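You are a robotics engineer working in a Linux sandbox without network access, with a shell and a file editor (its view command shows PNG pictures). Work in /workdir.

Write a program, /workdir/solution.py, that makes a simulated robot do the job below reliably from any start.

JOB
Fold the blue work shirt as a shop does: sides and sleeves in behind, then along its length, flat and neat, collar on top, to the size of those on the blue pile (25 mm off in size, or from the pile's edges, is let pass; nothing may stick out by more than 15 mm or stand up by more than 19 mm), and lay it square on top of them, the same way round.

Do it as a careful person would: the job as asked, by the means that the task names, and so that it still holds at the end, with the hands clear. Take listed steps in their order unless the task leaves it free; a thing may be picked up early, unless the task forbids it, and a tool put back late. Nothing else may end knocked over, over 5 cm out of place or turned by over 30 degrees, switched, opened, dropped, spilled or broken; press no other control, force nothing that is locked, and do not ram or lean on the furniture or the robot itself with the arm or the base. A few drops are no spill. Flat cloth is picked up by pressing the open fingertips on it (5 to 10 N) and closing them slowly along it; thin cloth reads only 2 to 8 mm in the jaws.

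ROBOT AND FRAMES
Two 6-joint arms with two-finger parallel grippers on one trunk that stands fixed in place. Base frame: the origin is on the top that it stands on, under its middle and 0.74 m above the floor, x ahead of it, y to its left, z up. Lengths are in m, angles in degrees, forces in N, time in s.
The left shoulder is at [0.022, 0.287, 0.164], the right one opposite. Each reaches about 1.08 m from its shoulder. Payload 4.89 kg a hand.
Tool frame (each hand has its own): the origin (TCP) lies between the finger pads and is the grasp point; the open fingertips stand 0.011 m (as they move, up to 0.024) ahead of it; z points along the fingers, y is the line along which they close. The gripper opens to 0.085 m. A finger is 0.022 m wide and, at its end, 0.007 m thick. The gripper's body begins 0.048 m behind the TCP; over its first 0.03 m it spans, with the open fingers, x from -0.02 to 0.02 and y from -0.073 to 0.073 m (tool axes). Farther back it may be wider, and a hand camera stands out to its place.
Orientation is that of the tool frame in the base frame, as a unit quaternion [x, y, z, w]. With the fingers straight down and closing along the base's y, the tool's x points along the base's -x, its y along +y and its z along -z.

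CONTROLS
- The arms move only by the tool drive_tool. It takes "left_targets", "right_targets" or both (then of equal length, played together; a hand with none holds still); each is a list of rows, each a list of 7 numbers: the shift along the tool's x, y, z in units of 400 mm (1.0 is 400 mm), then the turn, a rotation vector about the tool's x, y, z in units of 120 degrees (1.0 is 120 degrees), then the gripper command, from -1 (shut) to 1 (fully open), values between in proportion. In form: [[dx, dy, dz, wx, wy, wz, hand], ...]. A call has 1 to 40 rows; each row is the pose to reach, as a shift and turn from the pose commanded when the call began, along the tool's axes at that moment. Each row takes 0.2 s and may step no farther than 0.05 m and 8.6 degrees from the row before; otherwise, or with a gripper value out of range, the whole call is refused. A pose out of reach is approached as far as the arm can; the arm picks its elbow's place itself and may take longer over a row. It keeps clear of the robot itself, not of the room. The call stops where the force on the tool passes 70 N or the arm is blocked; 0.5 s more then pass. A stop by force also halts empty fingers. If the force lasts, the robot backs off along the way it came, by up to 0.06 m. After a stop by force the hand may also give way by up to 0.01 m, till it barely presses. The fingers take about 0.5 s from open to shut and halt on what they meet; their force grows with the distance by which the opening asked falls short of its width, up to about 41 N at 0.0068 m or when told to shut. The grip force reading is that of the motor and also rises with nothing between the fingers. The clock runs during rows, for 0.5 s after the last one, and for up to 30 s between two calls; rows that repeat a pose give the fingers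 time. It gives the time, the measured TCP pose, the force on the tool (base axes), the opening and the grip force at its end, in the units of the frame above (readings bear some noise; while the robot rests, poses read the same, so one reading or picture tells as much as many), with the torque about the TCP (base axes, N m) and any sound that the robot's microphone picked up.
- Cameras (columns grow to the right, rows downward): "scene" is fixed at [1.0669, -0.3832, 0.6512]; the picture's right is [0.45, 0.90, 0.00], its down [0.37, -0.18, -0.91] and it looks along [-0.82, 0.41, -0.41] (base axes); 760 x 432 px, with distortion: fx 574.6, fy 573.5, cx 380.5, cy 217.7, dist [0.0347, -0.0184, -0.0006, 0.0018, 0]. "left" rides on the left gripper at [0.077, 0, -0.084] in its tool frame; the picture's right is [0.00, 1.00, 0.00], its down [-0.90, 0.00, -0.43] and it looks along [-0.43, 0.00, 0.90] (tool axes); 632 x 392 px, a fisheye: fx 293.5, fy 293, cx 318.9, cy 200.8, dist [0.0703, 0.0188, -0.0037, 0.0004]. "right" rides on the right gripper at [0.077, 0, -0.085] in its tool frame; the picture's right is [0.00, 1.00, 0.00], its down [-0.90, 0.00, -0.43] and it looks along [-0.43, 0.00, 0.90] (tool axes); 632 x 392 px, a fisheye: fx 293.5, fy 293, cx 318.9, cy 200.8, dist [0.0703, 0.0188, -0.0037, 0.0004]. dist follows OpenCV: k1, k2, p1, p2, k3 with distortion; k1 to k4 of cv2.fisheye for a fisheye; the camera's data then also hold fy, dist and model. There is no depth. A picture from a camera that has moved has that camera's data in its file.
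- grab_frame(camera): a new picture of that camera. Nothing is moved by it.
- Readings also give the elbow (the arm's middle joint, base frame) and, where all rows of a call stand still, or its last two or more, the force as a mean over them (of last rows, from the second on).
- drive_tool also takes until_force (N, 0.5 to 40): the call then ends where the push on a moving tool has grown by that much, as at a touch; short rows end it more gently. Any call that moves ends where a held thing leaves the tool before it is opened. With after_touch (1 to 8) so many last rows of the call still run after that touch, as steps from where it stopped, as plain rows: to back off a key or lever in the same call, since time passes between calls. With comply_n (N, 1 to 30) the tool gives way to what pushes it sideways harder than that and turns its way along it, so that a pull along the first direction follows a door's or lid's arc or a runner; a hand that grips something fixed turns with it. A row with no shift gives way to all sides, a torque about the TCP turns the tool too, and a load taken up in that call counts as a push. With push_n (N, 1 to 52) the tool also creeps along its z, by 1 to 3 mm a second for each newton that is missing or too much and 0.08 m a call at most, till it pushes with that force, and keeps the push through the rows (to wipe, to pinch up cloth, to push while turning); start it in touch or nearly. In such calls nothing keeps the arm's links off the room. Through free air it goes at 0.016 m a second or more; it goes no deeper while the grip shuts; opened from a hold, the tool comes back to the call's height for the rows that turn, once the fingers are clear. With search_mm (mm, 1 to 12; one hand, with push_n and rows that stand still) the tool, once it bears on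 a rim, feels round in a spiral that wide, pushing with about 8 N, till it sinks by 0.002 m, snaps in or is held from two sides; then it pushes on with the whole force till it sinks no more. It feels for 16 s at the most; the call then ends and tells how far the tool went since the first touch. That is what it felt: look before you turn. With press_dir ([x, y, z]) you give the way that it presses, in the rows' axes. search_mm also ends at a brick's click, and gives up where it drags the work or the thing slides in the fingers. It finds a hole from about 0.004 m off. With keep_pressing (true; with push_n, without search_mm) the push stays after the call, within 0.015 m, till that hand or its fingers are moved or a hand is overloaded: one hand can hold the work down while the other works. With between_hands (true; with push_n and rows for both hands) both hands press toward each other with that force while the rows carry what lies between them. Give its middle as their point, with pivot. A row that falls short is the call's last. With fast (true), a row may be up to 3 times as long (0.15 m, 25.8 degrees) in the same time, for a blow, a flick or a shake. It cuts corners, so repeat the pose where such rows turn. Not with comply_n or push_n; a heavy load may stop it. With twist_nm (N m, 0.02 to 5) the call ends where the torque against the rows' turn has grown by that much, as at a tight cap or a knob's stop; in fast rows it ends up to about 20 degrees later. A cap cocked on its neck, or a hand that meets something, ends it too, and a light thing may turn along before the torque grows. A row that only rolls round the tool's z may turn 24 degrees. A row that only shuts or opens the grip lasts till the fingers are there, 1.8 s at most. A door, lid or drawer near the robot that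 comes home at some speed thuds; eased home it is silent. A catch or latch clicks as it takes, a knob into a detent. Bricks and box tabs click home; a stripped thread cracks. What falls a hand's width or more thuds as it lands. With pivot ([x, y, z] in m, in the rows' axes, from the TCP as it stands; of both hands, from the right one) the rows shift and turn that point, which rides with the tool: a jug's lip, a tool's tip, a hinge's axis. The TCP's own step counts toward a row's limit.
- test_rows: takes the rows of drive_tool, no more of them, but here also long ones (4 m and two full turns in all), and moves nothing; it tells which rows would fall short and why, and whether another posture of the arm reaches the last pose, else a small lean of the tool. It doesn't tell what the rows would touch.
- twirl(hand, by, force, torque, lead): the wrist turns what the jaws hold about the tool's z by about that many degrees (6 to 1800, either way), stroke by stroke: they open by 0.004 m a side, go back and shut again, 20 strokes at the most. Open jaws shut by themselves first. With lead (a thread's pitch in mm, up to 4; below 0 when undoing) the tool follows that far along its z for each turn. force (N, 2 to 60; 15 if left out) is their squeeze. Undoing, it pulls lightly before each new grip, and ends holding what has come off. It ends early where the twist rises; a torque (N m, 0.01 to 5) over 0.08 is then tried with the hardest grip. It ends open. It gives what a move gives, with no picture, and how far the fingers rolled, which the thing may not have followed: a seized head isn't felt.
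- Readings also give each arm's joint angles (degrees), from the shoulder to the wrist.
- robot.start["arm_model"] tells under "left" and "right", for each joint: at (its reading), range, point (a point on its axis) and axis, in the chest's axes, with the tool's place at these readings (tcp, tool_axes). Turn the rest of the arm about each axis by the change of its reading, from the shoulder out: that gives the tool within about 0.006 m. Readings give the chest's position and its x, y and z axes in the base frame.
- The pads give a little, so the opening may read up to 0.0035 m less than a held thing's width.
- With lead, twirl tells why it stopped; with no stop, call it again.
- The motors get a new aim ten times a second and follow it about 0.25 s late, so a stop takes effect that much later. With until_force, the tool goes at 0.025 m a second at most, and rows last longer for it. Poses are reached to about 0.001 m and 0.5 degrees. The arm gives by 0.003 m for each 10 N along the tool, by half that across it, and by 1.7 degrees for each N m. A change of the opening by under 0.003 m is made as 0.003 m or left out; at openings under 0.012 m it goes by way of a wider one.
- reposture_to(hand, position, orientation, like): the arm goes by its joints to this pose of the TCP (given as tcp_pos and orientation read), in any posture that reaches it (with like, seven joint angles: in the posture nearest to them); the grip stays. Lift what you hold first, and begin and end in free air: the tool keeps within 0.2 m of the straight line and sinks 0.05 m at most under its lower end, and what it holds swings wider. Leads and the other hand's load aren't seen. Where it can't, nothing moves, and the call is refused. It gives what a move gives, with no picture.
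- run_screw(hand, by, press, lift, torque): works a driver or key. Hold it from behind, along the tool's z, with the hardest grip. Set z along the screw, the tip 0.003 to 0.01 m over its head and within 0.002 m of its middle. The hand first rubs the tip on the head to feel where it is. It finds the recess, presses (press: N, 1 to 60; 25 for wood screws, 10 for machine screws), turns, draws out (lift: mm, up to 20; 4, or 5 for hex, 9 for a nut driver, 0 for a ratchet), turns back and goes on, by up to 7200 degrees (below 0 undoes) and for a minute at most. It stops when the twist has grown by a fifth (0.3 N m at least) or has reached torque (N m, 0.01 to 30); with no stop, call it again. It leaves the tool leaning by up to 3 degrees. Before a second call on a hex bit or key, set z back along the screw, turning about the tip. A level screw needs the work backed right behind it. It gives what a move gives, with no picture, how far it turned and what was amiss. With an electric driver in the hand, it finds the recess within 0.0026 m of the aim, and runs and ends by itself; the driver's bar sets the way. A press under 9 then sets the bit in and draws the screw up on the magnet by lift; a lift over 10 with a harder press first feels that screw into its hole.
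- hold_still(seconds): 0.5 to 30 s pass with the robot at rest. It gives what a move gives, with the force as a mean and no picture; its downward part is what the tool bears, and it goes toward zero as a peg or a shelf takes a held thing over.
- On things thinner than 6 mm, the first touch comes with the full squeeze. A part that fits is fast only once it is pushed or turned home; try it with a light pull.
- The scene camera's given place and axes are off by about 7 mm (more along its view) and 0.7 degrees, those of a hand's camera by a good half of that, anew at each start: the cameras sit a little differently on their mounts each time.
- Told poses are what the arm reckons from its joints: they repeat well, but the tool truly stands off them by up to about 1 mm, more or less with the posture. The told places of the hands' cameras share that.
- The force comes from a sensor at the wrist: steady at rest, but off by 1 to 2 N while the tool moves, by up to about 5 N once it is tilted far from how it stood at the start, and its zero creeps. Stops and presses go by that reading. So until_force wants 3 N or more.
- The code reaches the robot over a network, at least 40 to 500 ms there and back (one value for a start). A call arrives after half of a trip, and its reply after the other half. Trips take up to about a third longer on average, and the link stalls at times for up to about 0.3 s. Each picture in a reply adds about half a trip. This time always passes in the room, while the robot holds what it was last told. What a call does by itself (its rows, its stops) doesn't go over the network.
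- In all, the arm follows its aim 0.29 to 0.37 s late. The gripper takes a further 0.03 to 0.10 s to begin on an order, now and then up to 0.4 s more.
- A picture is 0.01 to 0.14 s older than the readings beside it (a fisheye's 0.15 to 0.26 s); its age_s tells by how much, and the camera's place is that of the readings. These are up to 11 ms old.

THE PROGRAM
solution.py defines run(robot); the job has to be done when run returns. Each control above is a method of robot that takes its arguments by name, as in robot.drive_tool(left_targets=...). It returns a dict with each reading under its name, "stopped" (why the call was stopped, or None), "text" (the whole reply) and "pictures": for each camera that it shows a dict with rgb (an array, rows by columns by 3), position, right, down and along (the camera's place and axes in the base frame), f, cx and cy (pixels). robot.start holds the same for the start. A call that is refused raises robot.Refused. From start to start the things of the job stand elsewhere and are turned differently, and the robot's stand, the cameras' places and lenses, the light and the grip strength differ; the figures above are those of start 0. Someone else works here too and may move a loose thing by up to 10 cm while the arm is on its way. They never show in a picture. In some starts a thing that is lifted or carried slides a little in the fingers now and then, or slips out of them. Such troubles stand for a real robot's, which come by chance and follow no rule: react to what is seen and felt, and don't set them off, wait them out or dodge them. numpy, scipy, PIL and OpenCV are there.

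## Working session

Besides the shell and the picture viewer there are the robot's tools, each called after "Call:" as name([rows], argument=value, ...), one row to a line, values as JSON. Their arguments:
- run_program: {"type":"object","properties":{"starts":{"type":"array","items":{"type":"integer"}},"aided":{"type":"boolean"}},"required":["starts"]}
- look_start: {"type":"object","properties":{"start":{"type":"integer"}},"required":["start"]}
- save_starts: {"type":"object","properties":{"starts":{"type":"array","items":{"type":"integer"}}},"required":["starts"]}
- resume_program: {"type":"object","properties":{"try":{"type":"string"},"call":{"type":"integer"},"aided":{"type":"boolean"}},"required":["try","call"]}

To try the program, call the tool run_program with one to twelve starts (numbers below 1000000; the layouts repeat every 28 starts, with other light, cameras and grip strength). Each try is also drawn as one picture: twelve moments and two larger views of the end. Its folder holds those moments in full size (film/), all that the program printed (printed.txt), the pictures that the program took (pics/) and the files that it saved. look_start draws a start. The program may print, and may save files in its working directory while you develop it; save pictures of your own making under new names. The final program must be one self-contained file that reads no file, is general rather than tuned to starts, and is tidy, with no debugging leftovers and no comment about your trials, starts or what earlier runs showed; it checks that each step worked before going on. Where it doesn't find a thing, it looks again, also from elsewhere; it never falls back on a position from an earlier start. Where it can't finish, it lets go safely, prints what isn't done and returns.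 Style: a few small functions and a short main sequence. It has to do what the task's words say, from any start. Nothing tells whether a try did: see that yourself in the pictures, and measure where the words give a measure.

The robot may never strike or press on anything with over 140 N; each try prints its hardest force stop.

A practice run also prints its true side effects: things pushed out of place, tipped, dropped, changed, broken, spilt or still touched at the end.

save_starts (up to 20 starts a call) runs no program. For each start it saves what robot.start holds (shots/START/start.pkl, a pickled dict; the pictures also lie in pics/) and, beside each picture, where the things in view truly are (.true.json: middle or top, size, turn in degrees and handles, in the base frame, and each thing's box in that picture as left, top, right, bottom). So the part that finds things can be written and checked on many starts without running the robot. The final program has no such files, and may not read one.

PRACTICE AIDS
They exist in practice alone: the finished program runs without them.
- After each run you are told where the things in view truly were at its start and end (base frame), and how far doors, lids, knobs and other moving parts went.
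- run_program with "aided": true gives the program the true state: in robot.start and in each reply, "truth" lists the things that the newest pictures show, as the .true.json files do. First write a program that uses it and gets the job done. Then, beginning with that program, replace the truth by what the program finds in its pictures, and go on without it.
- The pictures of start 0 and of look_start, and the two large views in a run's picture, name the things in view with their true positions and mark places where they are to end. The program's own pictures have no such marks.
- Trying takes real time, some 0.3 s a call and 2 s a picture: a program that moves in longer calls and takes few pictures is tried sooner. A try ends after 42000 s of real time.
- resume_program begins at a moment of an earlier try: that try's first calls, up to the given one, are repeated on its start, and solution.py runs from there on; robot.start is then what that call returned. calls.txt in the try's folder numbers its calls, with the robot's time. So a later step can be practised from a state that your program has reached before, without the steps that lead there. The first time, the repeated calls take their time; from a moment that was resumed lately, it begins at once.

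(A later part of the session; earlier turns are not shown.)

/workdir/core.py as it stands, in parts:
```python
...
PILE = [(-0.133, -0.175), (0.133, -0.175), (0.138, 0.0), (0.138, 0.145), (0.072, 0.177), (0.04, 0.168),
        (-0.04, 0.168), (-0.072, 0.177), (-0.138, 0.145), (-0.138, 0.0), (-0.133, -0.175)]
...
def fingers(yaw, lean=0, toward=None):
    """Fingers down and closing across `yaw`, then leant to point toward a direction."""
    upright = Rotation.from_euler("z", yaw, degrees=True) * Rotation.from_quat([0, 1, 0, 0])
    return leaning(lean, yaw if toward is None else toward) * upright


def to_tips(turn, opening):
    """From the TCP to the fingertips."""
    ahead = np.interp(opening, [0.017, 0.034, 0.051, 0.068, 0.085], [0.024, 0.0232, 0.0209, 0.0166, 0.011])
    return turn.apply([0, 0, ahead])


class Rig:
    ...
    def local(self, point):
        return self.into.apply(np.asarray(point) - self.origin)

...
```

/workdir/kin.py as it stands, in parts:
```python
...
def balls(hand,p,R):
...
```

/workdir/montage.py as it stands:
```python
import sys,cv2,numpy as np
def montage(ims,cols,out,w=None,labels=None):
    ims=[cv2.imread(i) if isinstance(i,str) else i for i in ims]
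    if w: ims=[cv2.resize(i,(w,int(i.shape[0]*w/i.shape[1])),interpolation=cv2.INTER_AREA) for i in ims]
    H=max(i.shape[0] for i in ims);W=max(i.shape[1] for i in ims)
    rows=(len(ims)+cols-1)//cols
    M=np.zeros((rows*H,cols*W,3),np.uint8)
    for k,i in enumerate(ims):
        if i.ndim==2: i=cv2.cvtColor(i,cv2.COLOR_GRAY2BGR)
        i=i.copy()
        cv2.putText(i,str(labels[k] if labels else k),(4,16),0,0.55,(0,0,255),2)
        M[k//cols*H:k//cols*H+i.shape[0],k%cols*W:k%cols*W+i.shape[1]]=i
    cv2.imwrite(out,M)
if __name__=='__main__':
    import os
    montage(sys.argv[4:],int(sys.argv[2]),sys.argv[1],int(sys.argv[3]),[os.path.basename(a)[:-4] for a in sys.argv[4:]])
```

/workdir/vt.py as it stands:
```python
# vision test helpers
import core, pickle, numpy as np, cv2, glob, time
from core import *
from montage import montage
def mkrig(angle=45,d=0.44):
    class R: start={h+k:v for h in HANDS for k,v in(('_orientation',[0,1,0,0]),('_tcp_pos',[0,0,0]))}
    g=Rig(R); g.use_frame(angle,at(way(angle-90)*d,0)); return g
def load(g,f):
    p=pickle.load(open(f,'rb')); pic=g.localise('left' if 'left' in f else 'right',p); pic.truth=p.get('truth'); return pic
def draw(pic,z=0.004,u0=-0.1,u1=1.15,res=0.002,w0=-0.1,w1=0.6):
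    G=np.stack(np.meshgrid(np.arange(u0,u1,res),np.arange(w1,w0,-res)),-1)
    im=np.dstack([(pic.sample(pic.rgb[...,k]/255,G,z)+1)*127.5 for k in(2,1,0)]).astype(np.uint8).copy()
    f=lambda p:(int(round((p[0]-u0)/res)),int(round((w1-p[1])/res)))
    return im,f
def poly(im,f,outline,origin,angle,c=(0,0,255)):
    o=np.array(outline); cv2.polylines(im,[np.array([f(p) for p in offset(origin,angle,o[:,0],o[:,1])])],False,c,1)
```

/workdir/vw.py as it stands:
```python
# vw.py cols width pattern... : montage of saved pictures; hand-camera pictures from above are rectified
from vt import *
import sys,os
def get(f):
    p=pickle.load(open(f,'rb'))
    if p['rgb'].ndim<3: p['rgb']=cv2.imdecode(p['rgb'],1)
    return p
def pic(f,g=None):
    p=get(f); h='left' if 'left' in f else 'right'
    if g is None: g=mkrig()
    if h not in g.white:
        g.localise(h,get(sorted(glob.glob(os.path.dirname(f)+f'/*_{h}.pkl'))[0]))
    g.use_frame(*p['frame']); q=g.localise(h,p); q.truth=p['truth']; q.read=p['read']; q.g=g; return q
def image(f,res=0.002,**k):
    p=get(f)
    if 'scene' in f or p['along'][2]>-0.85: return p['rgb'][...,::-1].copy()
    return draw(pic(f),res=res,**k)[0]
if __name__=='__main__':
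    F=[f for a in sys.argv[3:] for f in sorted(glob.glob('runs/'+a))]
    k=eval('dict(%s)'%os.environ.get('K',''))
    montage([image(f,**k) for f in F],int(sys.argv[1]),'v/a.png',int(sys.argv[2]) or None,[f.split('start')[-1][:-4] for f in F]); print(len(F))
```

View /workdir/v/a.png

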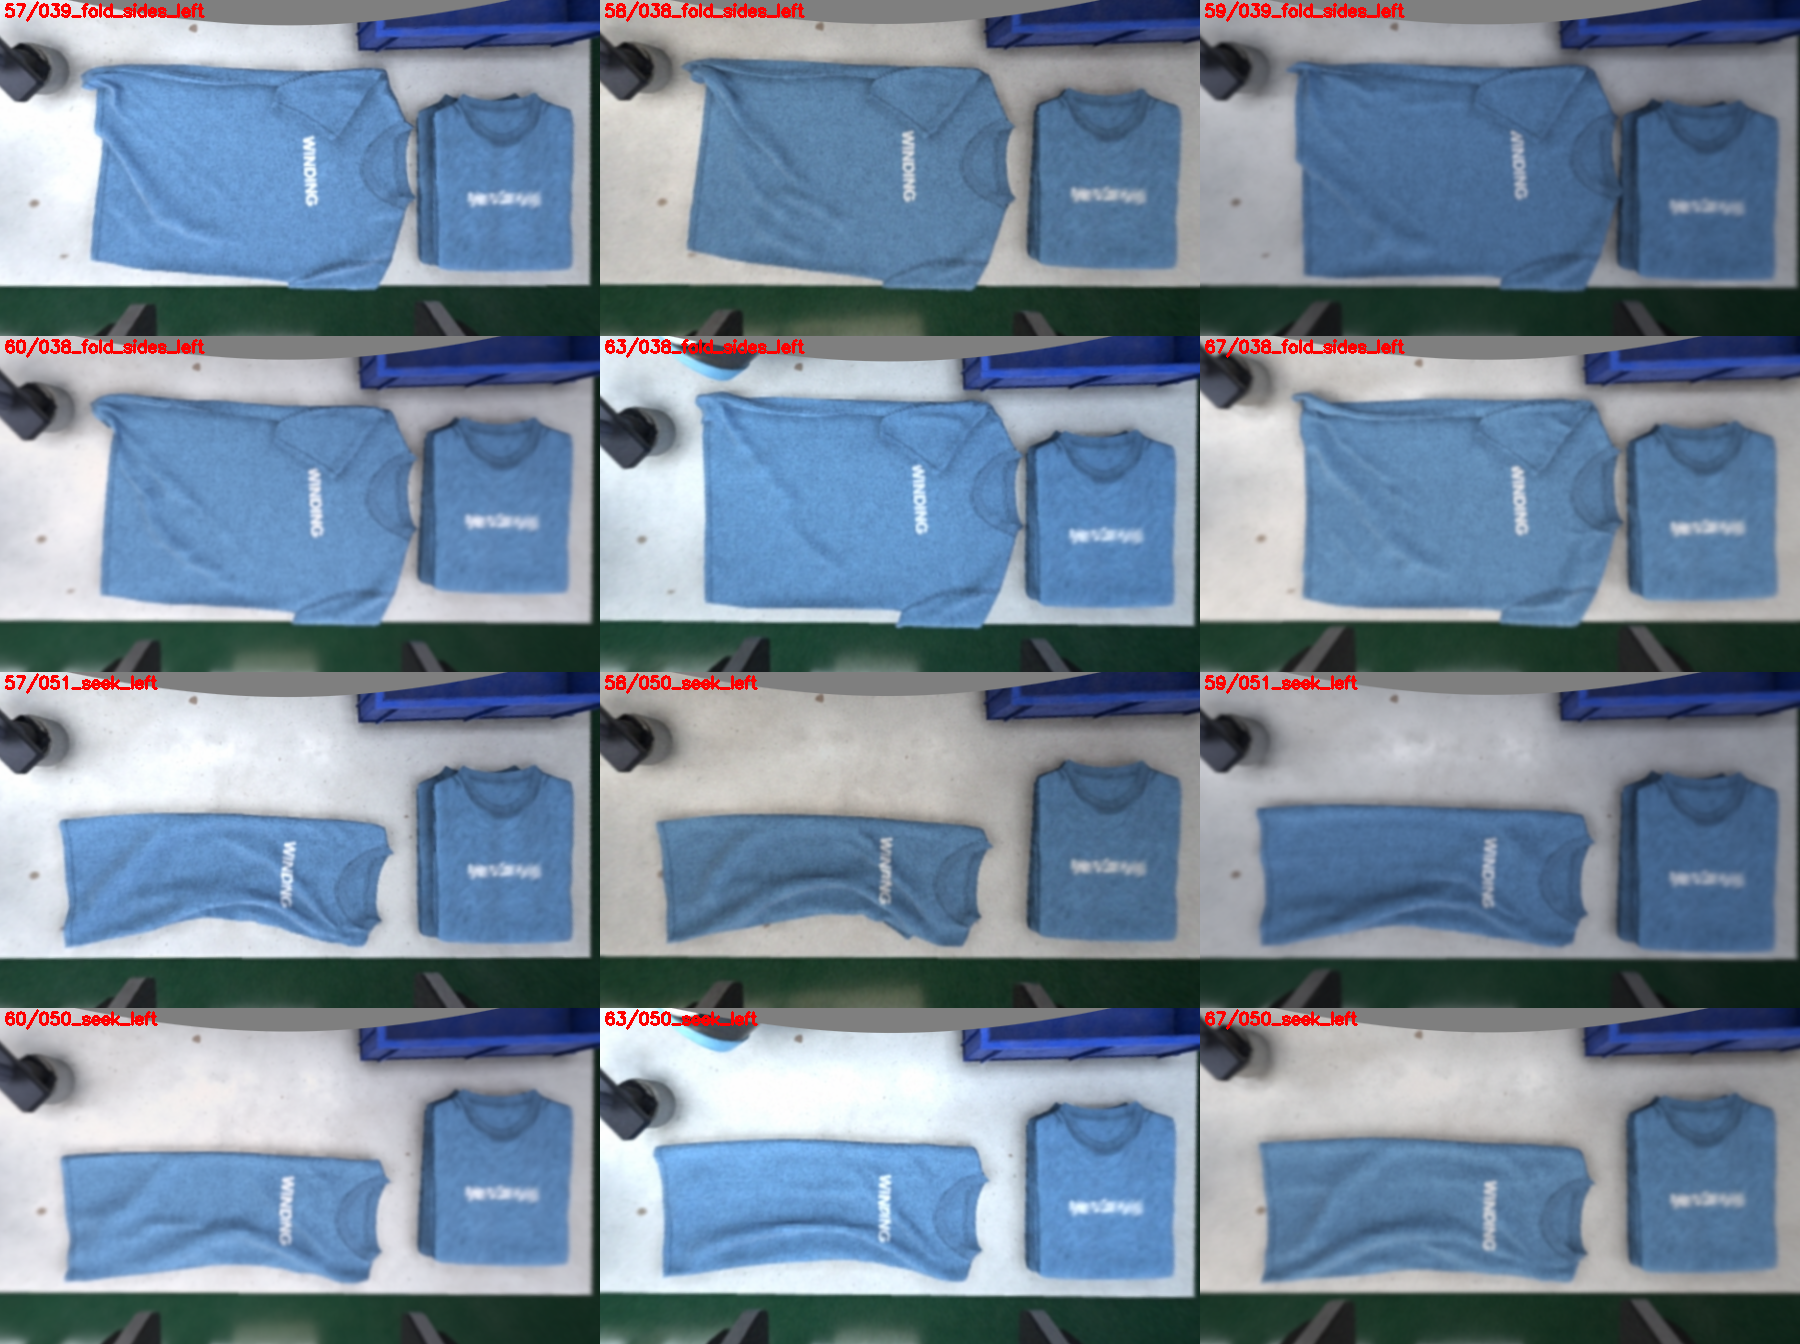

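```bash
cd /workdir; for s in 57 60 67; do echo == $s; sed -n '/find_fold_line/,$p' runs/015_start$s/log.txt | grep -v "File\|^    [a-z].*(\|\^" | cut -c1-420 | sed 's/the commanded pose.*//' | grep -v "look\|seek" ; done; ls runs/015_start59;  python vw.py 3 600 '015*59/04[3-8]*scene*' '015*59/06*' '015*67/04[3-8]*scene*'
```

```text
== 57
40 fold_sides>pinch t 93.1 wall 1623 | l [0.706, 0.122, 0.022] w0.0605 F[-0.3, 1.1, 3.5] | r [0.115, 0.131, 0.024] w0.06 F[-0.2, 0.6, 0.1] 
41 fold_sides>pinch t 100.8 wall 1737 | l [0.707, 0.121, 0.027] w0.006 F[0.7, 0.6, 6.1] | r [0.116, 0.131, 0.027] w0.0037 F[1.0, 0.1, 3.5] 
42 fold_sides>hang t 102.1 wall 1754 | l [0.706, 0.121, 0.123] w0.0055 F[-0.7, 0.0, -1.2] | r [0.116, 0.131, 0.124] w0.0037 F[0.4, 0.6, -0.5] 
43 fold_sides>hang>carry t 105.1 wall 1787 | l [0.635, -0.034, 0.518] w0.0053 F[-0.1, -0.2, -0.4] | r [0.062, -0.04, 0.521] w0.0037 F[1.1, 0.2, -0.6] 
      truth [[0.05, -0.062, 0.11], [0.049, -0.047, 0.451], [0.599, -0.062, 0.286], [0.586, -0.05, 0.034], [0.689, -0.03, 0.383]] top 0.518
    hang None
45 fold_sides>carry t 109.9 wall 1845 | l [0.634, 0.407, 0.26] w0.0053 F[-0.8, 0.2, -0.7] | r [0.061, 0.402, 0.254] w0.0037 F[0.9, 0.8, -0.4] 
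      truth [[0.056, 0.204, 0.002], [0.048, 0.415, 0.191], [0.598, 0.367, 0.031], [0.575, 0.147, 0.001], [0.683, 0.425, 0.131]] top 0.261
47 fold_sides>carry t 114.5 wall 1899 | l [0.634, 0.038, 0.031] w0.0053 F[-0.6, 1.4, 0.0] | r [0.06, 0.036, 0.031] w0.0037 F[0.5, 1.6, 1.3] 
      truth [[0.052, 0.167, 0.002], [0.048, 0.078, 0.009], [0.594, 0.259, 0.011], [0.568, 0.091, 0.001], [0.694, 0.156, 0.002]] top 0.045
49 fold_sides>release t 120.0 wall 1924 | l [0.502, 0.297, 0.55] w0.0851 F[0.2, -0.2, -0.9] | r [0.052, 0.079, 0.359] w0.0851 F[0.4, 0.2, -0.3] 
      truth [[0.052, 0.167, 0.002], [0.048, 0.082, 0.011], [0.594, 0.26, 0.01], [0.568, 0.091, 0.001], [0.694, 0.156, 0.002]] top 0.045
52 slide_pile t 128.4 wall 1938 | l [1.039, 0.23, 0.206] w0.0851 F[-0.0, -0.1, -0.6] | r [0.052, 0.079, 0.359] w0.0851 F[0.4, 0.6, -0.5] 
      truth [[0.052, 0.167, 0.002], [0.048, 0.082, 0.011], [0.594, 0.26, 0.01], [0.568, 0.091, 0.001], [0.694, 0.156, 0.002]] top 0.045
55 feel_top t 135.0 wall 1944 | l [0.855, 0.222, 0.119] w0.0405 F[0.2, -0.1, 0.0] | r [0.051, 0.079, 0.359] w0.0851 F[0.2, 0.5, -0.3] 
56 feel_top t 138.3 wall 1946 | l [0.855, 0.223, 0.062] w0.0405 F[0.1, 0.2, -0.1] | r [0.052, 0.079, 0.359] w0.0851 F[0.2, 0.4, -0.3] stopped in row 14 (left hand): the force on the tool changed by as much as was asked; 
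57 feel_top t 139.8 wall 1948 | l [0.855, 0.222, 0.223] w0.0405 F[0.3, 0.3, -0.4] | r [0.052, 0.079, 0.359] w0.0851 F[0.4, 0.4, -0.4] 
    feel_top 0.039112525865540884
58 fold_onto_pile t 143.9 wall 1951 | l [0.358, 0.101, 0.156] w0.0405 F[0.4, 0.6, 0.3] | r [0.345, 0.291, 0.128] w0.0851 F[-0.1, -0.1, 0.0]  left hand out of reach, approached as far as the arm can: row 17 (row 17: the arm would meet the other arm; short by 0.017 m and 1.0 degrees) right hand out of reach, approached as far as the arm can: row 17 (row 17: the arm would meet the other arm; short by 0.008 m and 2.0 deg
59 let_go t 144.8 wall 1951 | l [0.357, 0.101, 0.172] w0.0405 F[0.1, 0.1, -0.9] | r [0.345, 0.29, 0.135] w0.0851 F[0.0, 0.6, -0.3]  right hand out of reach, approached as far as the arm can: row 1 (row 1: the arm would meet the other arm; short by 0.026 m and 0.0 degrees)
Traceback (most recent call last):
<run_path>.Trouble: a move fell short

During handling of the above exception, another exception occurred:

Traceback (most recent call last):
<run_path>.Trouble: a move fell short

end
== 60
39 fold_sides>pinch t 101.4 wall 1652 | l [0.712, 0.127, 0.022] w0.0604 F[0.1, -0.6, 2.7] | r [0.132, 0.134, 0.024] w0.0604 F[-0.1, 0.1, 0.3] 
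40 fold_sides>pinch t 109.5 wall 1774 | l [0.712, 0.127, 0.027] w0.0061 F[-1.4, -0.1, 7.0] | r [0.132, 0.134, 0.027] w0.0046 F[1.0, 1.0, 4.2] 
41 fold_sides>hang t 111.1 wall 1798 | l [0.711, 0.127, 0.124] w0.0042 F[-1.0, -0.3, -0.2] | r [0.132, 0.134, 0.125] w0.0042 F[0.2, -0.4, -1.0] 
42 fold_sides>hang>carry t 114.2 wall 1839 | l [0.632, -0.031, 0.518] w0.0042 F[-1.1, 0.9, -1.9] | r [0.062, -0.04, 0.522] w0.0042 F[0.8, 0.1, -1.0] 
      truth [[0.031, -0.052, 0.129], [0.04, -0.053, 0.461], [0.594, -0.064, 0.3], [0.566, -0.003, 0.024], [0.687, -0.036, 0.375]] top 0.522
    hang None
44 fold_sides>carry t 120.0 wall 1910 | l [0.634, 0.429, 0.217] w0.0042 F[-0.3, -1.6, 1.6] | r [0.06, 0.422, 0.215] w0.0042 F[1.8, -1.3, -0.5] 
      truth [[0.034, 0.205, 0.002], [0.038, 0.43, 0.161], [0.588, 0.374, 0.013], [0.57, 0.113, 0.001], [0.689, 0.427, 0.08]] top 0.217
46 fold_sides>carry t 125.1 wall 1976 | l [0.634, 0.039, 0.032] w0.0042 F[-0.2, 0.5, 3.3] | r [0.059, 0.036, 0.032] w0.0042 F[2.2, 0.4, 0.0] 
      truth [[0.031, 0.177, 0.002], [0.038, 0.086, 0.005], [0.592, 0.245, 0.006], [0.567, 0.067, 0.001], [0.692, 0.168, 0.002]] top 0.034
48 fold_sides>release t 131.3 wall 2012 | l [0.499, 0.299, 0.548] w0.0851 F[-0.2, -0.5, 0.5] | r [0.051, 0.08, 0.36] w0.0847 F[0.0, 0.1, -0.3] 
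      truth [[0.031, 0.177, 0.002], [0.041, 0.087, 0.004], [0.592, 0.245, 0.006], [0.567, 0.067, 0.001], [0.691, 0.167, 0.002]] top 0.034
51 slide_pile t 140.4 wall 2024 | l [1.033, 0.254, 0.208] w0.0851 F[-0.8, 0.3, -0.7] | r [0.051, 0.08, 0.36] w0.0847 F[-0.1, -0.1, -0.6] 
      truth [[0.031, 0.177, 0.002], [0.041, 0.087, 0.004], [0.592, 0.245, 0.006], [0.567, 0.067, 0.001], [0.691, 0.167, 0.002]] top 0.034
54 feel_top t 147.6 wall 2030 | l [0.85, 0.247, 0.119] w0.0403 F[-0.3, -0.3, 1.0] | r [0.051, 0.08, 0.36] w0.0847 F[0.1, -0.2, -0.1] 
55 feel_top t 151.1 wall 2033 | l [0.85, 0.247, 0.062] w0.0403 F[0.2, 0.4, -0.2] | r [0.051, 0.08, 0.36] w0.0847 F[0.1, -0.1, -0.2] stopped in row 14 (left hand): the force on the tool changed by as much as was asked; 
56 feel_top t 152.9 wall 2035 | l [0.851, 0.246, 0.223] w0.0403 F[0.4, -0.4, 0.0] | r [0.051, 0.08, 0.36] w0.0847 F[0.1, 0.1, -0.5] 
    feel_top 0.039111764705882346
57 fold_onto_pile t 157.2 wall 2037 | l [0.345, 0.08, 0.142] w0.0403 F[0.2, -0.4, 1.4] | r [0.347, 0.288, 0.129] w0.0847 F[-0.9, 0.6, -0.8] 
58 fold_onto_pile>pinch t 158.5 wall 2038 | l [0.344, 0.081, 0.076] w0.0752 F[0.1, -0.0, 1.4] | r [0.347, 0.289, 0.062] w0.0749 F[-0.7, 0.4, 0.0]  left hand out of reach, approached as far as the arm can: row 2 (row 2: the arm would meet the other arm; short by 0.012 m and 0.0 degrees)
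59 let_go t 160.1 wall 2039 | l [0.344, 0.082, 0.164] w0.0752 F[-1.1, -0.4, 0.5] | r [0.347, 0.289, 0.163] w0.0749 F[-0.9, 0.8, -0.5] 
60 let_go t 161.0 wall 2040 | l [0.344, 0.082, 0.164] w0.0851 F[-0.4, -0.2, 1.1] | r [0.347, 0.289, 0.164] w0.0847 F[-1.3, 0.2, -0.3] stopped in row 1 (left hand): the arm was blocked (arm near the other arm); 
Traceback (most recent call last):
<run_path>.Trouble: a move fell short

During handling of the above exception, another exception occurred:

Traceback (most recent call last):
<run_path>.Trouble: stopped in row 1 (left hand): the arm was blocked (arm near the other arm); 

end
== 67
39 fold_sides>pinch t 91.8 wall 1512 | l [0.721, 0.14, 0.019] w0.0704 F[-0.4, -0.1, 2.2] | r [0.14, 0.125, 0.022] w0.07 F[-0.1, -0.3, -0.2] 
40 fold_sides>pinch t 99.4 wall 1636 | l [0.721, 0.139, 0.027] w0.0072 F[0.5, 0.2, 8.1] | r [0.14, 0.124, 0.026] w0.004 F[0.4, -0.8, 6.8] 
41 fold_sides>hang t 100.7 wall 1656 | l [0.721, 0.139, 0.123] w0.004 F[-0.4, 0.2, -0.8] | r [0.14, 0.125, 0.122] w0.004 F[0.2, -0.2, -0.9] 
42 fold_sides>hang>carry t 103.8 wall 1698 | l [0.643, -0.029, 0.517] w0.004 F[-1.2, 1.1, -0.6] | r [0.06, -0.039, 0.521] w0.004 F[0.4, -0.1, -1.1] 
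      truth [[0.042, -0.072, 0.141], [0.042, -0.045, 0.459], [0.59, -0.076, 0.302], [0.57, -0.026, 0.041], [0.698, -0.039, 0.389]] top 0.525
    hang None
44 fold_sides>carry t 108.7 wall 1761 | l [0.646, 0.408, 0.258] w0.004 F[-0.1, -1.0, -1.5] | r [0.06, 0.404, 0.252] w0.0036 F[1.6, 0.9, -4.1] 
      truth [[0.048, 0.252, 0.002], [0.041, 0.423, 0.197], [0.591, 0.385, 0.038], [0.574, 0.163, 0.001], [0.698, 0.424, 0.131]] top 0.26
46 fold_sides>carry t 113.2 wall 1829 | l [0.644, 0.038, 0.031] w0.004 F[0.1, -0.4, -0.5] | r [0.059, 0.037, 0.031] w0.0036 F[1.1, 1.3, -1.7] 
      truth [[0.047, 0.23, 0.002], [0.041, 0.083, 0.004], [0.587, 0.247, 0.014], [0.571, 0.119, 0.001], [0.698, 0.156, 0.002]] top 0.034
48 fold_sides>release t 118.7 wall 1862 | l [0.503, 0.299, 0.55] w0.0851 F[-0.0, -0.4, -0.4] | r [0.05, 0.081, 0.358] w0.0851 F[-0.3, -0.1, -0.8] 
      truth [[0.047, 0.23, 0.002], [0.041, 0.085, 0.005], [0.586, 0.247, 0.014], [0.571, 0.12, 0.001], [0.697, 0.158, 0.002]] top 0.028
51 slide_pile t 127.1 wall 1874 | l [1.042, 0.241, 0.206] w0.0851 F[-0.2, 0.1, 0.3] | r [0.05, 0.081, 0.358] w0.0851 F[-0.4, -0.1, -1.1] 
      truth [[0.047, 0.23, 0.002], [0.041, 0.085, 0.005], [0.586, 0.247, 0.014], [0.571, 0.12, 0.001], [0.697, 0.158, 0.002]] top 0.028
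54 feel_top t 133.5 wall 1880 | l [0.863, 0.24, 0.118] w0.0403 F[-0.1, -0.1, 0.2] | r [0.05, 0.081, 0.358] w0.0851 F[-0.1, 0.0, -0.7] 
55 feel_top t 136.8 wall 1883 | l [0.863, 0.24, 0.062] w0.0403 F[-0.3, 0.0, -0.1] | r [0.05, 0.081, 0.358] w0.0851 F[-0.5, -0.1, -0.6] stopped in row 14 (left hand): the force on the tool changed by as much as was asked; 
56 feel_top t 138.3 wall 1885 | l [0.862, 0.24, 0.223] w0.0403 F[-0.1, -0.2, -0.4] | r [0.05, 0.081, 0.358] w0.0851 F[-0.3, 0.1, -0.7] 
    feel_top 0.039512212465662874
57 fold_onto_pile t 142.6 wall 1888 | l [0.352, 0.072, 0.142] w0.0403 F[0.2, -0.8, -0.1] | r [0.356, 0.313, 0.126] w0.0851 F[-0.4, -0.1, 1.1] 
Traceback (most recent call last):
Refused: row 1 steps farther than a row can; nothing moved

end
002_survey_left.pkl
003_survey_right.pkl
006_seek_left.pkl
010_slide_pile_left.pkl
012_take_diagonal_left.pkl
017_take_diagonal_left.pkl
019_take_diagonal_left.pkl
022_take_diagonal_right.pkl
024_take_diagonal_right.pkl
029_spread_left.pkl
034_spread_scene.pkl
036_spread_scene.pkl
039_fold_sides_left.pkl
044_fold_sides_scene.pkl
046_fold_sides_scene.pkl
048_fold_sides_scene.pkl
051_seek_left.pkl
054_slide_pile_left.pkl
062_fold_onto_pile_scene.pkl
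064_fold_onto_pile_scene.pkl
067_seek_left.pkl
069_seek_left.pkl
071_seek_left.pkl
calls.txt
film
film.png
log.txt
pics
printed.txt
solution.py
10
```

View /workdir/v/a.png

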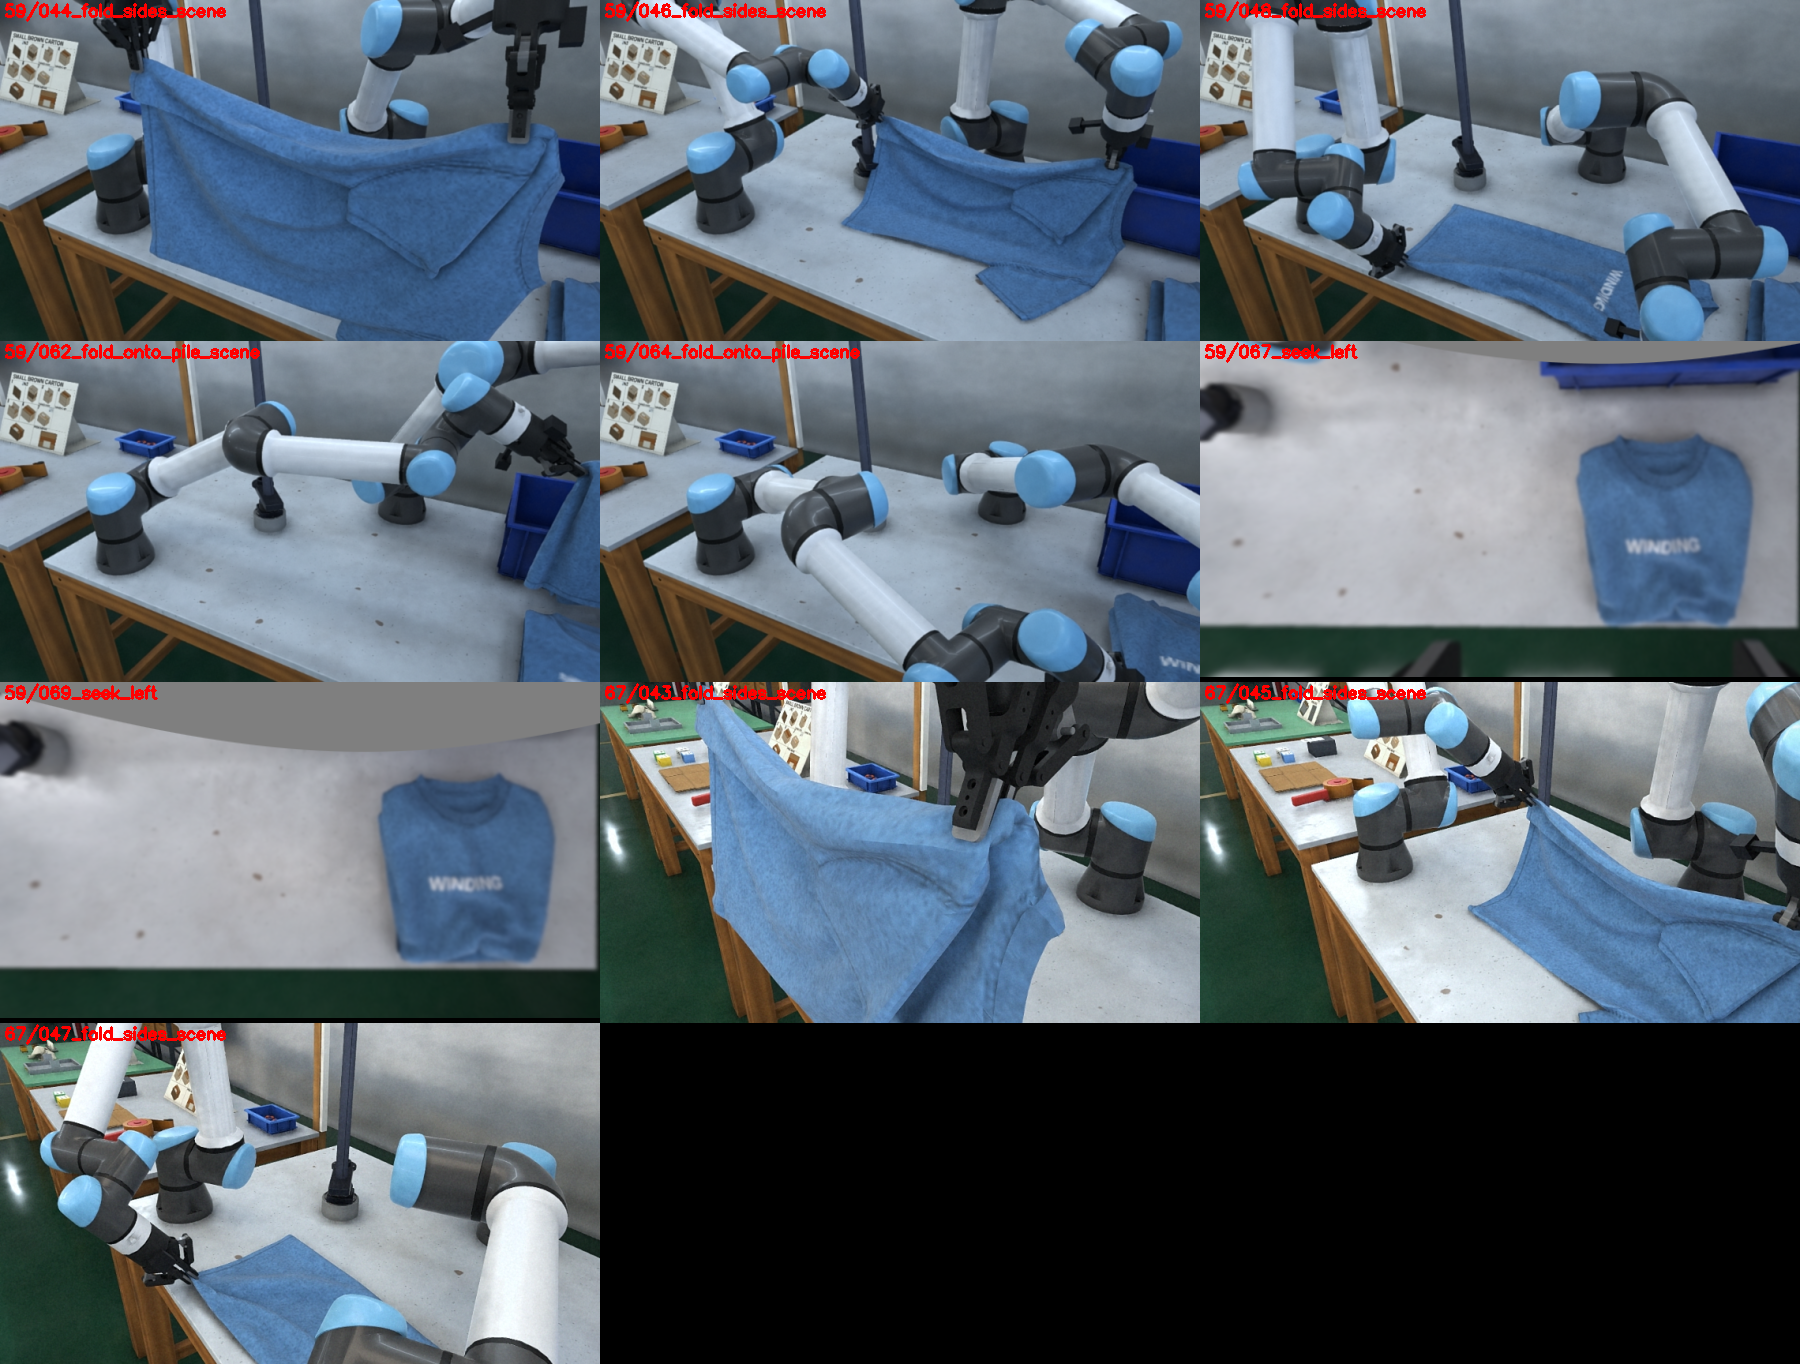

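```bash
cd /workdir; python - <<'E'
from vw import *
f='runs/015_start59/067_seek_left.pkl'; p=pic(f)
for t in p.truth:
    if 'shirt' in t['name']: print({k:v for k,v in t.items() if k not in('box',)}); 
S=[t for t in p.truth if t['name']=='blue work shirt'][0]
C=p.g.local([[*c[:2],0] for c in S['corners']]); print(np.round(C,3))
im,g=draw(p,0.06,0.65,1.1,0.0007,-0.02,0.46)
cv2.polylines(im,[np.array([g(c) for c in C])],True,(0,0,255),1)
poly(im,g,PILE,np.array([0.861,0.21]),0.5,(0,255,255))
q=pic('runs/015_start59/051_seek_left.pkl'); im2,_=draw(q,0.01,0.0,0.75,0.0007,-0.02,0.46)
cv2.imwrite('v/a.png',np.hstack([im,im2]))
E
grep truth runs/015_start59/log.txt | tail -5; ls runs/015_start59/film
```

```text
{'name': 'blue work shirt', 'centre': [0.78, 0.439, 0.052], 'corners': [[0.768, 0.646, 0.043], [0.558, 0.432, 0.052], [0.814, 0.24, 0.062], [0.981, 0.41, 0.055]], 'top_z': 0.082, 'own_corners': [[0.599, 0.462, 0.047], [0.797, 0.613, 0.055], [0.739, 0.539, 0.05], [0.72, 0.513, 0.051]], 'lies_open': 0.3, 'neck': [0.647, 0.554, 0.041]}
[[1.    0.363 0.   ]
 [0.7   0.36  0.   ]
 [0.746 0.043 0.   ]
 [0.984 0.045 0.   ]]
      truth [[0.769, 0.424, 0.043], [0.984, 0.424, 0.053], [0.887, 0.435, 0.104], [0.867, 0.428, 0.104], [0.844, 0.436, 0.026]] top 0.376
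      truth [[0.75, 0.353, 0.047], [0.996, 0.32, 0.055], [0.904, 0.308, 0.05], [0.871, 0.302, 0.052], [0.85, 0.384, 0.041]] top 0.086
      truth [[0.75, 0.352, 0.047], [0.997, 0.319, 0.055], [0.904, 0.308, 0.05], [0.872, 0.303, 0.051], [0.849, 0.383, 0.041]] top 0.082
      truth [[0.75, 0.352, 0.047], [0.997, 0.319, 0.055], [0.904, 0.308, 0.05], [0.872, 0.303, 0.051], [0.849, 0.383, 0.041]] top 0.082
      truth [[0.75, 0.352, 0.047], [0.997, 0.319, 0.055], [0.904, 0.308, 0.05], [0.872, 0.303, 0.051], [0.849, 0.383, 0.041]] top 0.082
00_0s.png
01_23s.png
02_35s.png
03_55s.png
04_75s.png
05_85s.png
06_91s.png
07_104s.png
08_120s.png
09_144s.png
10_157s.png
11_175s.png
```

View /workdir/v/a.png

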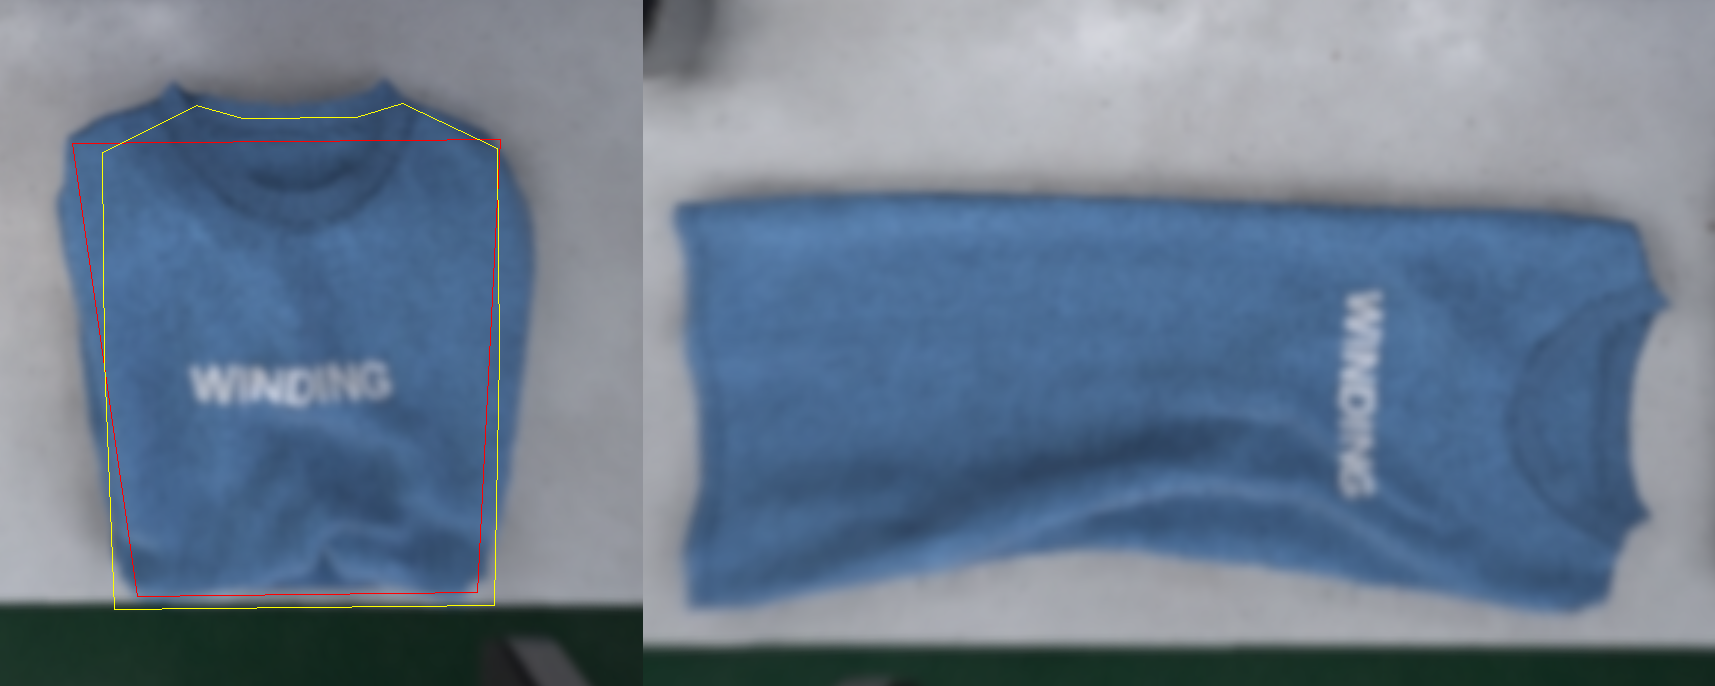

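View /workdir/runs/015_start59/film.png

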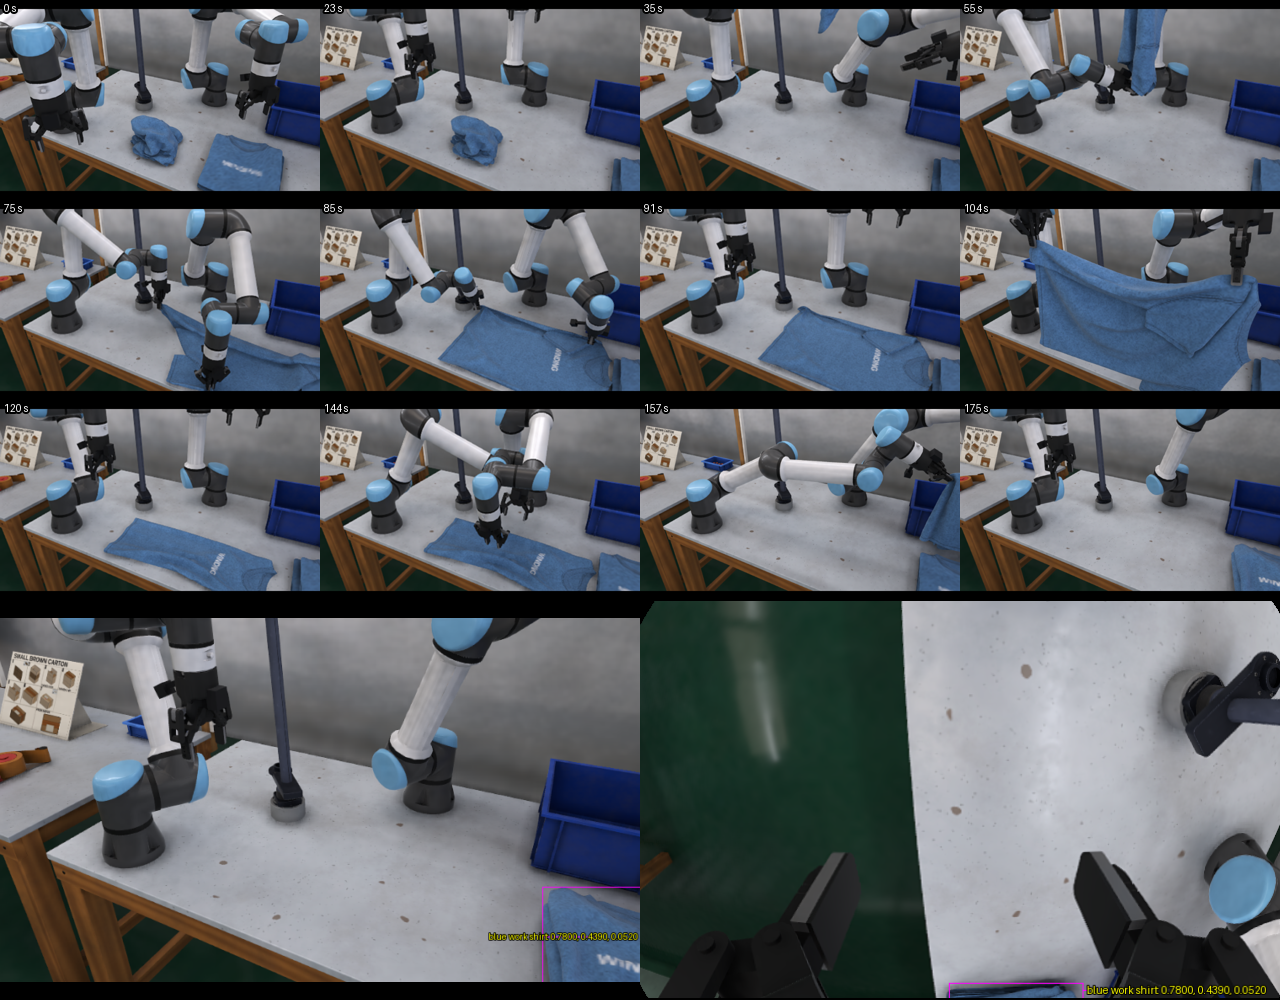

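```bash
cd /workdir; grep -E "find_fold_line|find_strip" runs/015*/log.txt | cut -c1-250; grep -A1 "50 fold_sides>seek\|release t" runs/015_start59/log.txt | cut -c1-200 | tail -8; grep truth runs/015_start59/log.txt | tail -8 | head -3; cat > t4.py <<'E'
from vt import *
import kin
def B(g,h,tips,turn):
    p=g.into.inv().apply(np.array(tips)-to_tips(turn,0.06))+g.origin
    return kin.balls(h,p,g.into.inv()*turn)
for d in(0.39,0.45,0.495):
  g=mkrig(45,d)
  for sep in(0.205,0.225,0.25):
    for ll in(15,22):
      out=[]
      for lr in(15,20,25,30):
        a=B(g,'left',(0.35,0.18-sep/2,0),fingers(-90,-ll));b=B(g,'right',(0.35,0.18+sep/2,0),fingers(-90,lr))
        M=np.linalg.norm(a[:,None,:3]-b[None,:,:3],axis=2)-a[:,None,3]-b[None,:,3]
        out.append((round(float(M.min()),3),*map(int,np.unravel_index(M.argmin(),M.shape))))
      print(d,sep,ll,out)
E
python t4.py
```

```text
runs/015_start57/log.txt:    find_fold_line ((array([0.117, 0.13 ]), array([0.706, 0.121])), np.True_)
runs/015_start57/log.txt:    find_strip (array([0.03 , 0.033, 0.036, ..., 0.705, 0.708, 0.711], shape=(228,)), array([0.275, 0.263, 0.059, ..., 0.218, 0.221, 0.224], shape=(228,)), array([0.29 , 0.29 , 0.29 , ..., 0.242, 0.236, 0.23 ], shape=(228,)))
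runs/015_start58/log.txt:    find_fold_line ((array([0.109, 0.15 ]), array([0.704, 0.126])), np.True_)
runs/015_start58/log.txt:    find_strip (array([0.024, 0.027, 0.03 , ..., 0.705, 0.708, 0.711], shape=(230,)), array([0.269, 0.263, 0.248, ..., 0.233, 0.236, 0.236], shape=(230,)), array([0.287, 0.287, 0.287, ..., 0.251, 0.245, 0.242], shape=(230,)))
runs/015_start59/log.txt:    find_fold_line ((array([0.137, 0.096]), array([0.721, 0.133])), np.True_)
runs/015_start59/log.txt:    find_strip (array([0.024, 0.027, 0.03 , ..., 0.708, 0.711, 0.714], shape=(231,)), array([0.296, 0.284, 0.053, ..., 0.239, 0.242, 0.245], shape=(231,)), array([0.314, 0.314, 0.314, ..., 0.26 , 0.254, 0.251], shape=(231,)))
runs/015_start60/log.txt:    find_fold_line ((array([0.134, 0.131]), array([0.712, 0.127])), np.True_)
runs/015_start60/log.txt:    find_strip (array([0.033, 0.036, 0.039, ..., 0.699, 0.702, 0.705], shape=(225,)), array([0.263, 0.236, 0.182, ..., 0.233, 0.236, 0.239], shape=(225,)), array([0.287, 0.29 , 0.29 , ..., 0.254, 0.248, 0.245], shape=(225,)))
runs/015_start63/log.txt:    find_fold_line ((array([0.141, 0.114]), array([0.724, 0.133])), np.True_)
runs/015_start63/log.txt:    find_strip (array([0.018, 0.021, 0.024, ..., 0.696, 0.699, 0.702], shape=(229,)), array([0.29 , 0.284, 0.281, ..., 0.233, 0.236, 0.239], shape=(229,)), array([0.305, 0.308, 0.311, ..., 0.257, 0.251, 0.248], shape=(229,)))
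runs/015_start67/log.txt:    find_fold_line ((array([0.14 , 0.122]), array([0.721, 0.139])), np.True_)
runs/015_start67/log.txt:    find_strip (array([0.03 , 0.033, 0.036, ..., 0.708, 0.711, 0.714], shape=(229,)), array([0.296, 0.272, 0.035, ..., 0.227, 0.233, 0.236], shape=(229,)), array([0.32 , 0.32 , 0.32 , ..., 0.248, 0.242, 0.242], shape=(229,)))
37 spread>lay_out>release t 90.8 wall 1584 | l [0.5, 0.298, 0.548] w0.0852 F[-0.4, -0.6, -0.1] | r [0.05, 0.081, 0.361] w0.0852 F[-0.4, -0.1, -0.4] 
38 fold_sides>seek t 91.8 wall 1585 | l [0.5, 0.298, 0.548] w0.0852 F[-0.4, -0.4, 0.0] | r [0.05, 0.081, 0.362] w0.0852 F[-0.6, -0.1, -0.4] 
--
49 fold_sides>release t 118.8 wall 1885 | l [0.499, 0.299, 0.548] w0.0852 F[-0.4, -0.9, -0.1] | r [0.051, 0.079, 0.359] w0.0852 F[-0.2, -0.4, -0.7] 
50 seek t 119.8 wall 1886 | l [0.499, 0.298, 0.548] w0.0852 F[-0.6, -1.1, -0.5] | r [0.051, 0.079, 0.359] w0.0852 F[-0.4, -0.3, -0.7] 
--
65 fold_onto_pile>release t 169.1 wall 2193 | l [0.5, 0.302, 0.548] w0.0852 F[-0.3, -0.6, 0.6] | r [0.05, 0.081, 0.36] w0.0852 F[0.0, -0.1, -0.1] 
66 seek t 171.1 wall 2194 | l [0.749, 0.303, 0.547] w0.0852 F[-0.6, -0.0, 0.1] | r [0.05, 0.081, 0.36] w0.0852 F[0.2, -0.1, -0.3] 
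      truth [[0.036, 0.214, 0.002], [0.05, 0.075, 0.009], [0.577, 0.227, 0.014], [0.575, 0.099, 0.001], [0.7, 0.171, 0.002]] top 0.042
      truth [[0.036, 0.214, 0.002], [0.051, 0.08, 0.011], [0.577, 0.228, 0.013], [0.575, 0.099, 0.001], [0.7, 0.172, 0.002]] top 0.042
      truth [[0.036, 0.214, 0.002], [0.051, 0.08, 0.011], [0.577, 0.228, 0.013], [0.575, 0.099, 0.001], [0.7, 0.172, 0.002]] top 0.042
0.39 0.205 15 [(0.007, 23, 20), (0.025, 23, 20), (0.043, 23, 20), (0.057, 4, 23)]
0.39 0.205 22 [(0.039, 23, 20), (0.057, 23, 20), (0.058, 5, 23), (0.047, 4, 23)]
0.39 0.225 15 [(0.024, 23, 20), (0.042, 23, 20), (0.059, 4, 23), (0.047, 4, 23)]
0.39 0.225 22 [(0.057, 23, 20), (0.058, 5, 23), (0.047, 5, 23), (0.036, 4, 23)]
0.39 0.25 15 [(0.046, 23, 20), (0.058, 5, 23), (0.045, 4, 23), (0.033, 4, 23)]
0.39 0.25 22 [(0.057, 5, 23), (0.044, 5, 23), (0.034, 5, 23), (0.023, 4, 23)]
0.45 0.205 15 [(0.02, 23, 20), (0.035, 23, 20), (0.052, 23, 20), (0.069, 23, 20)]
0.45 0.205 22 [(0.051, 23, 20), (0.067, 23, 20), (0.073, 6, 23), (0.064, 5, 23)]
0.45 0.225 15 [(0.035, 23, 20), (0.052, 23, 20), (0.069, 23, 20), (0.067, 5, 23)]
0.45 0.225 22 [(0.067, 23, 20), (0.069, 6, 23), (0.061, 6, 23), (0.052, 5, 23)]
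0.45 0.25 15 [(0.056, 23, 20), (0.073, 6, 23), (0.063, 5, 23), (0.053, 5, 23)]
0.45 0.25 22 [(0.065, 6, 23), (0.054, 6, 23), (0.046, 6, 23), (0.037, 5, 23)]
0.495 0.205 15 [(0.03, 23, 20), (0.045, 23, 20), (0.061, 23, 20), (0.077, 23, 20)]
0.495 0.205 22 [(0.06, 14, 27), (0.073, 13, 27), (0.075, 7, 23), (0.068, 6, 23)]
0.495 0.225 15 [(0.045, 23, 20), (0.061, 23, 20), (0.077, 23, 20), (0.075, 6, 23)]
0.495 0.225 22 [(0.062, 13, 27), (0.068, 7, 23), (0.062, 7, 23), (0.055, 6, 23)]
0.495 0.25 15 [(0.065, 23, 20), (0.076, 7, 23), (0.067, 6, 23), (0.06, 6, 23)]
0.495 0.25 22 [(0.06, 7, 23), (0.051, 7, 23), (0.046, 7, 23), (0.038, 6, 23)]
```

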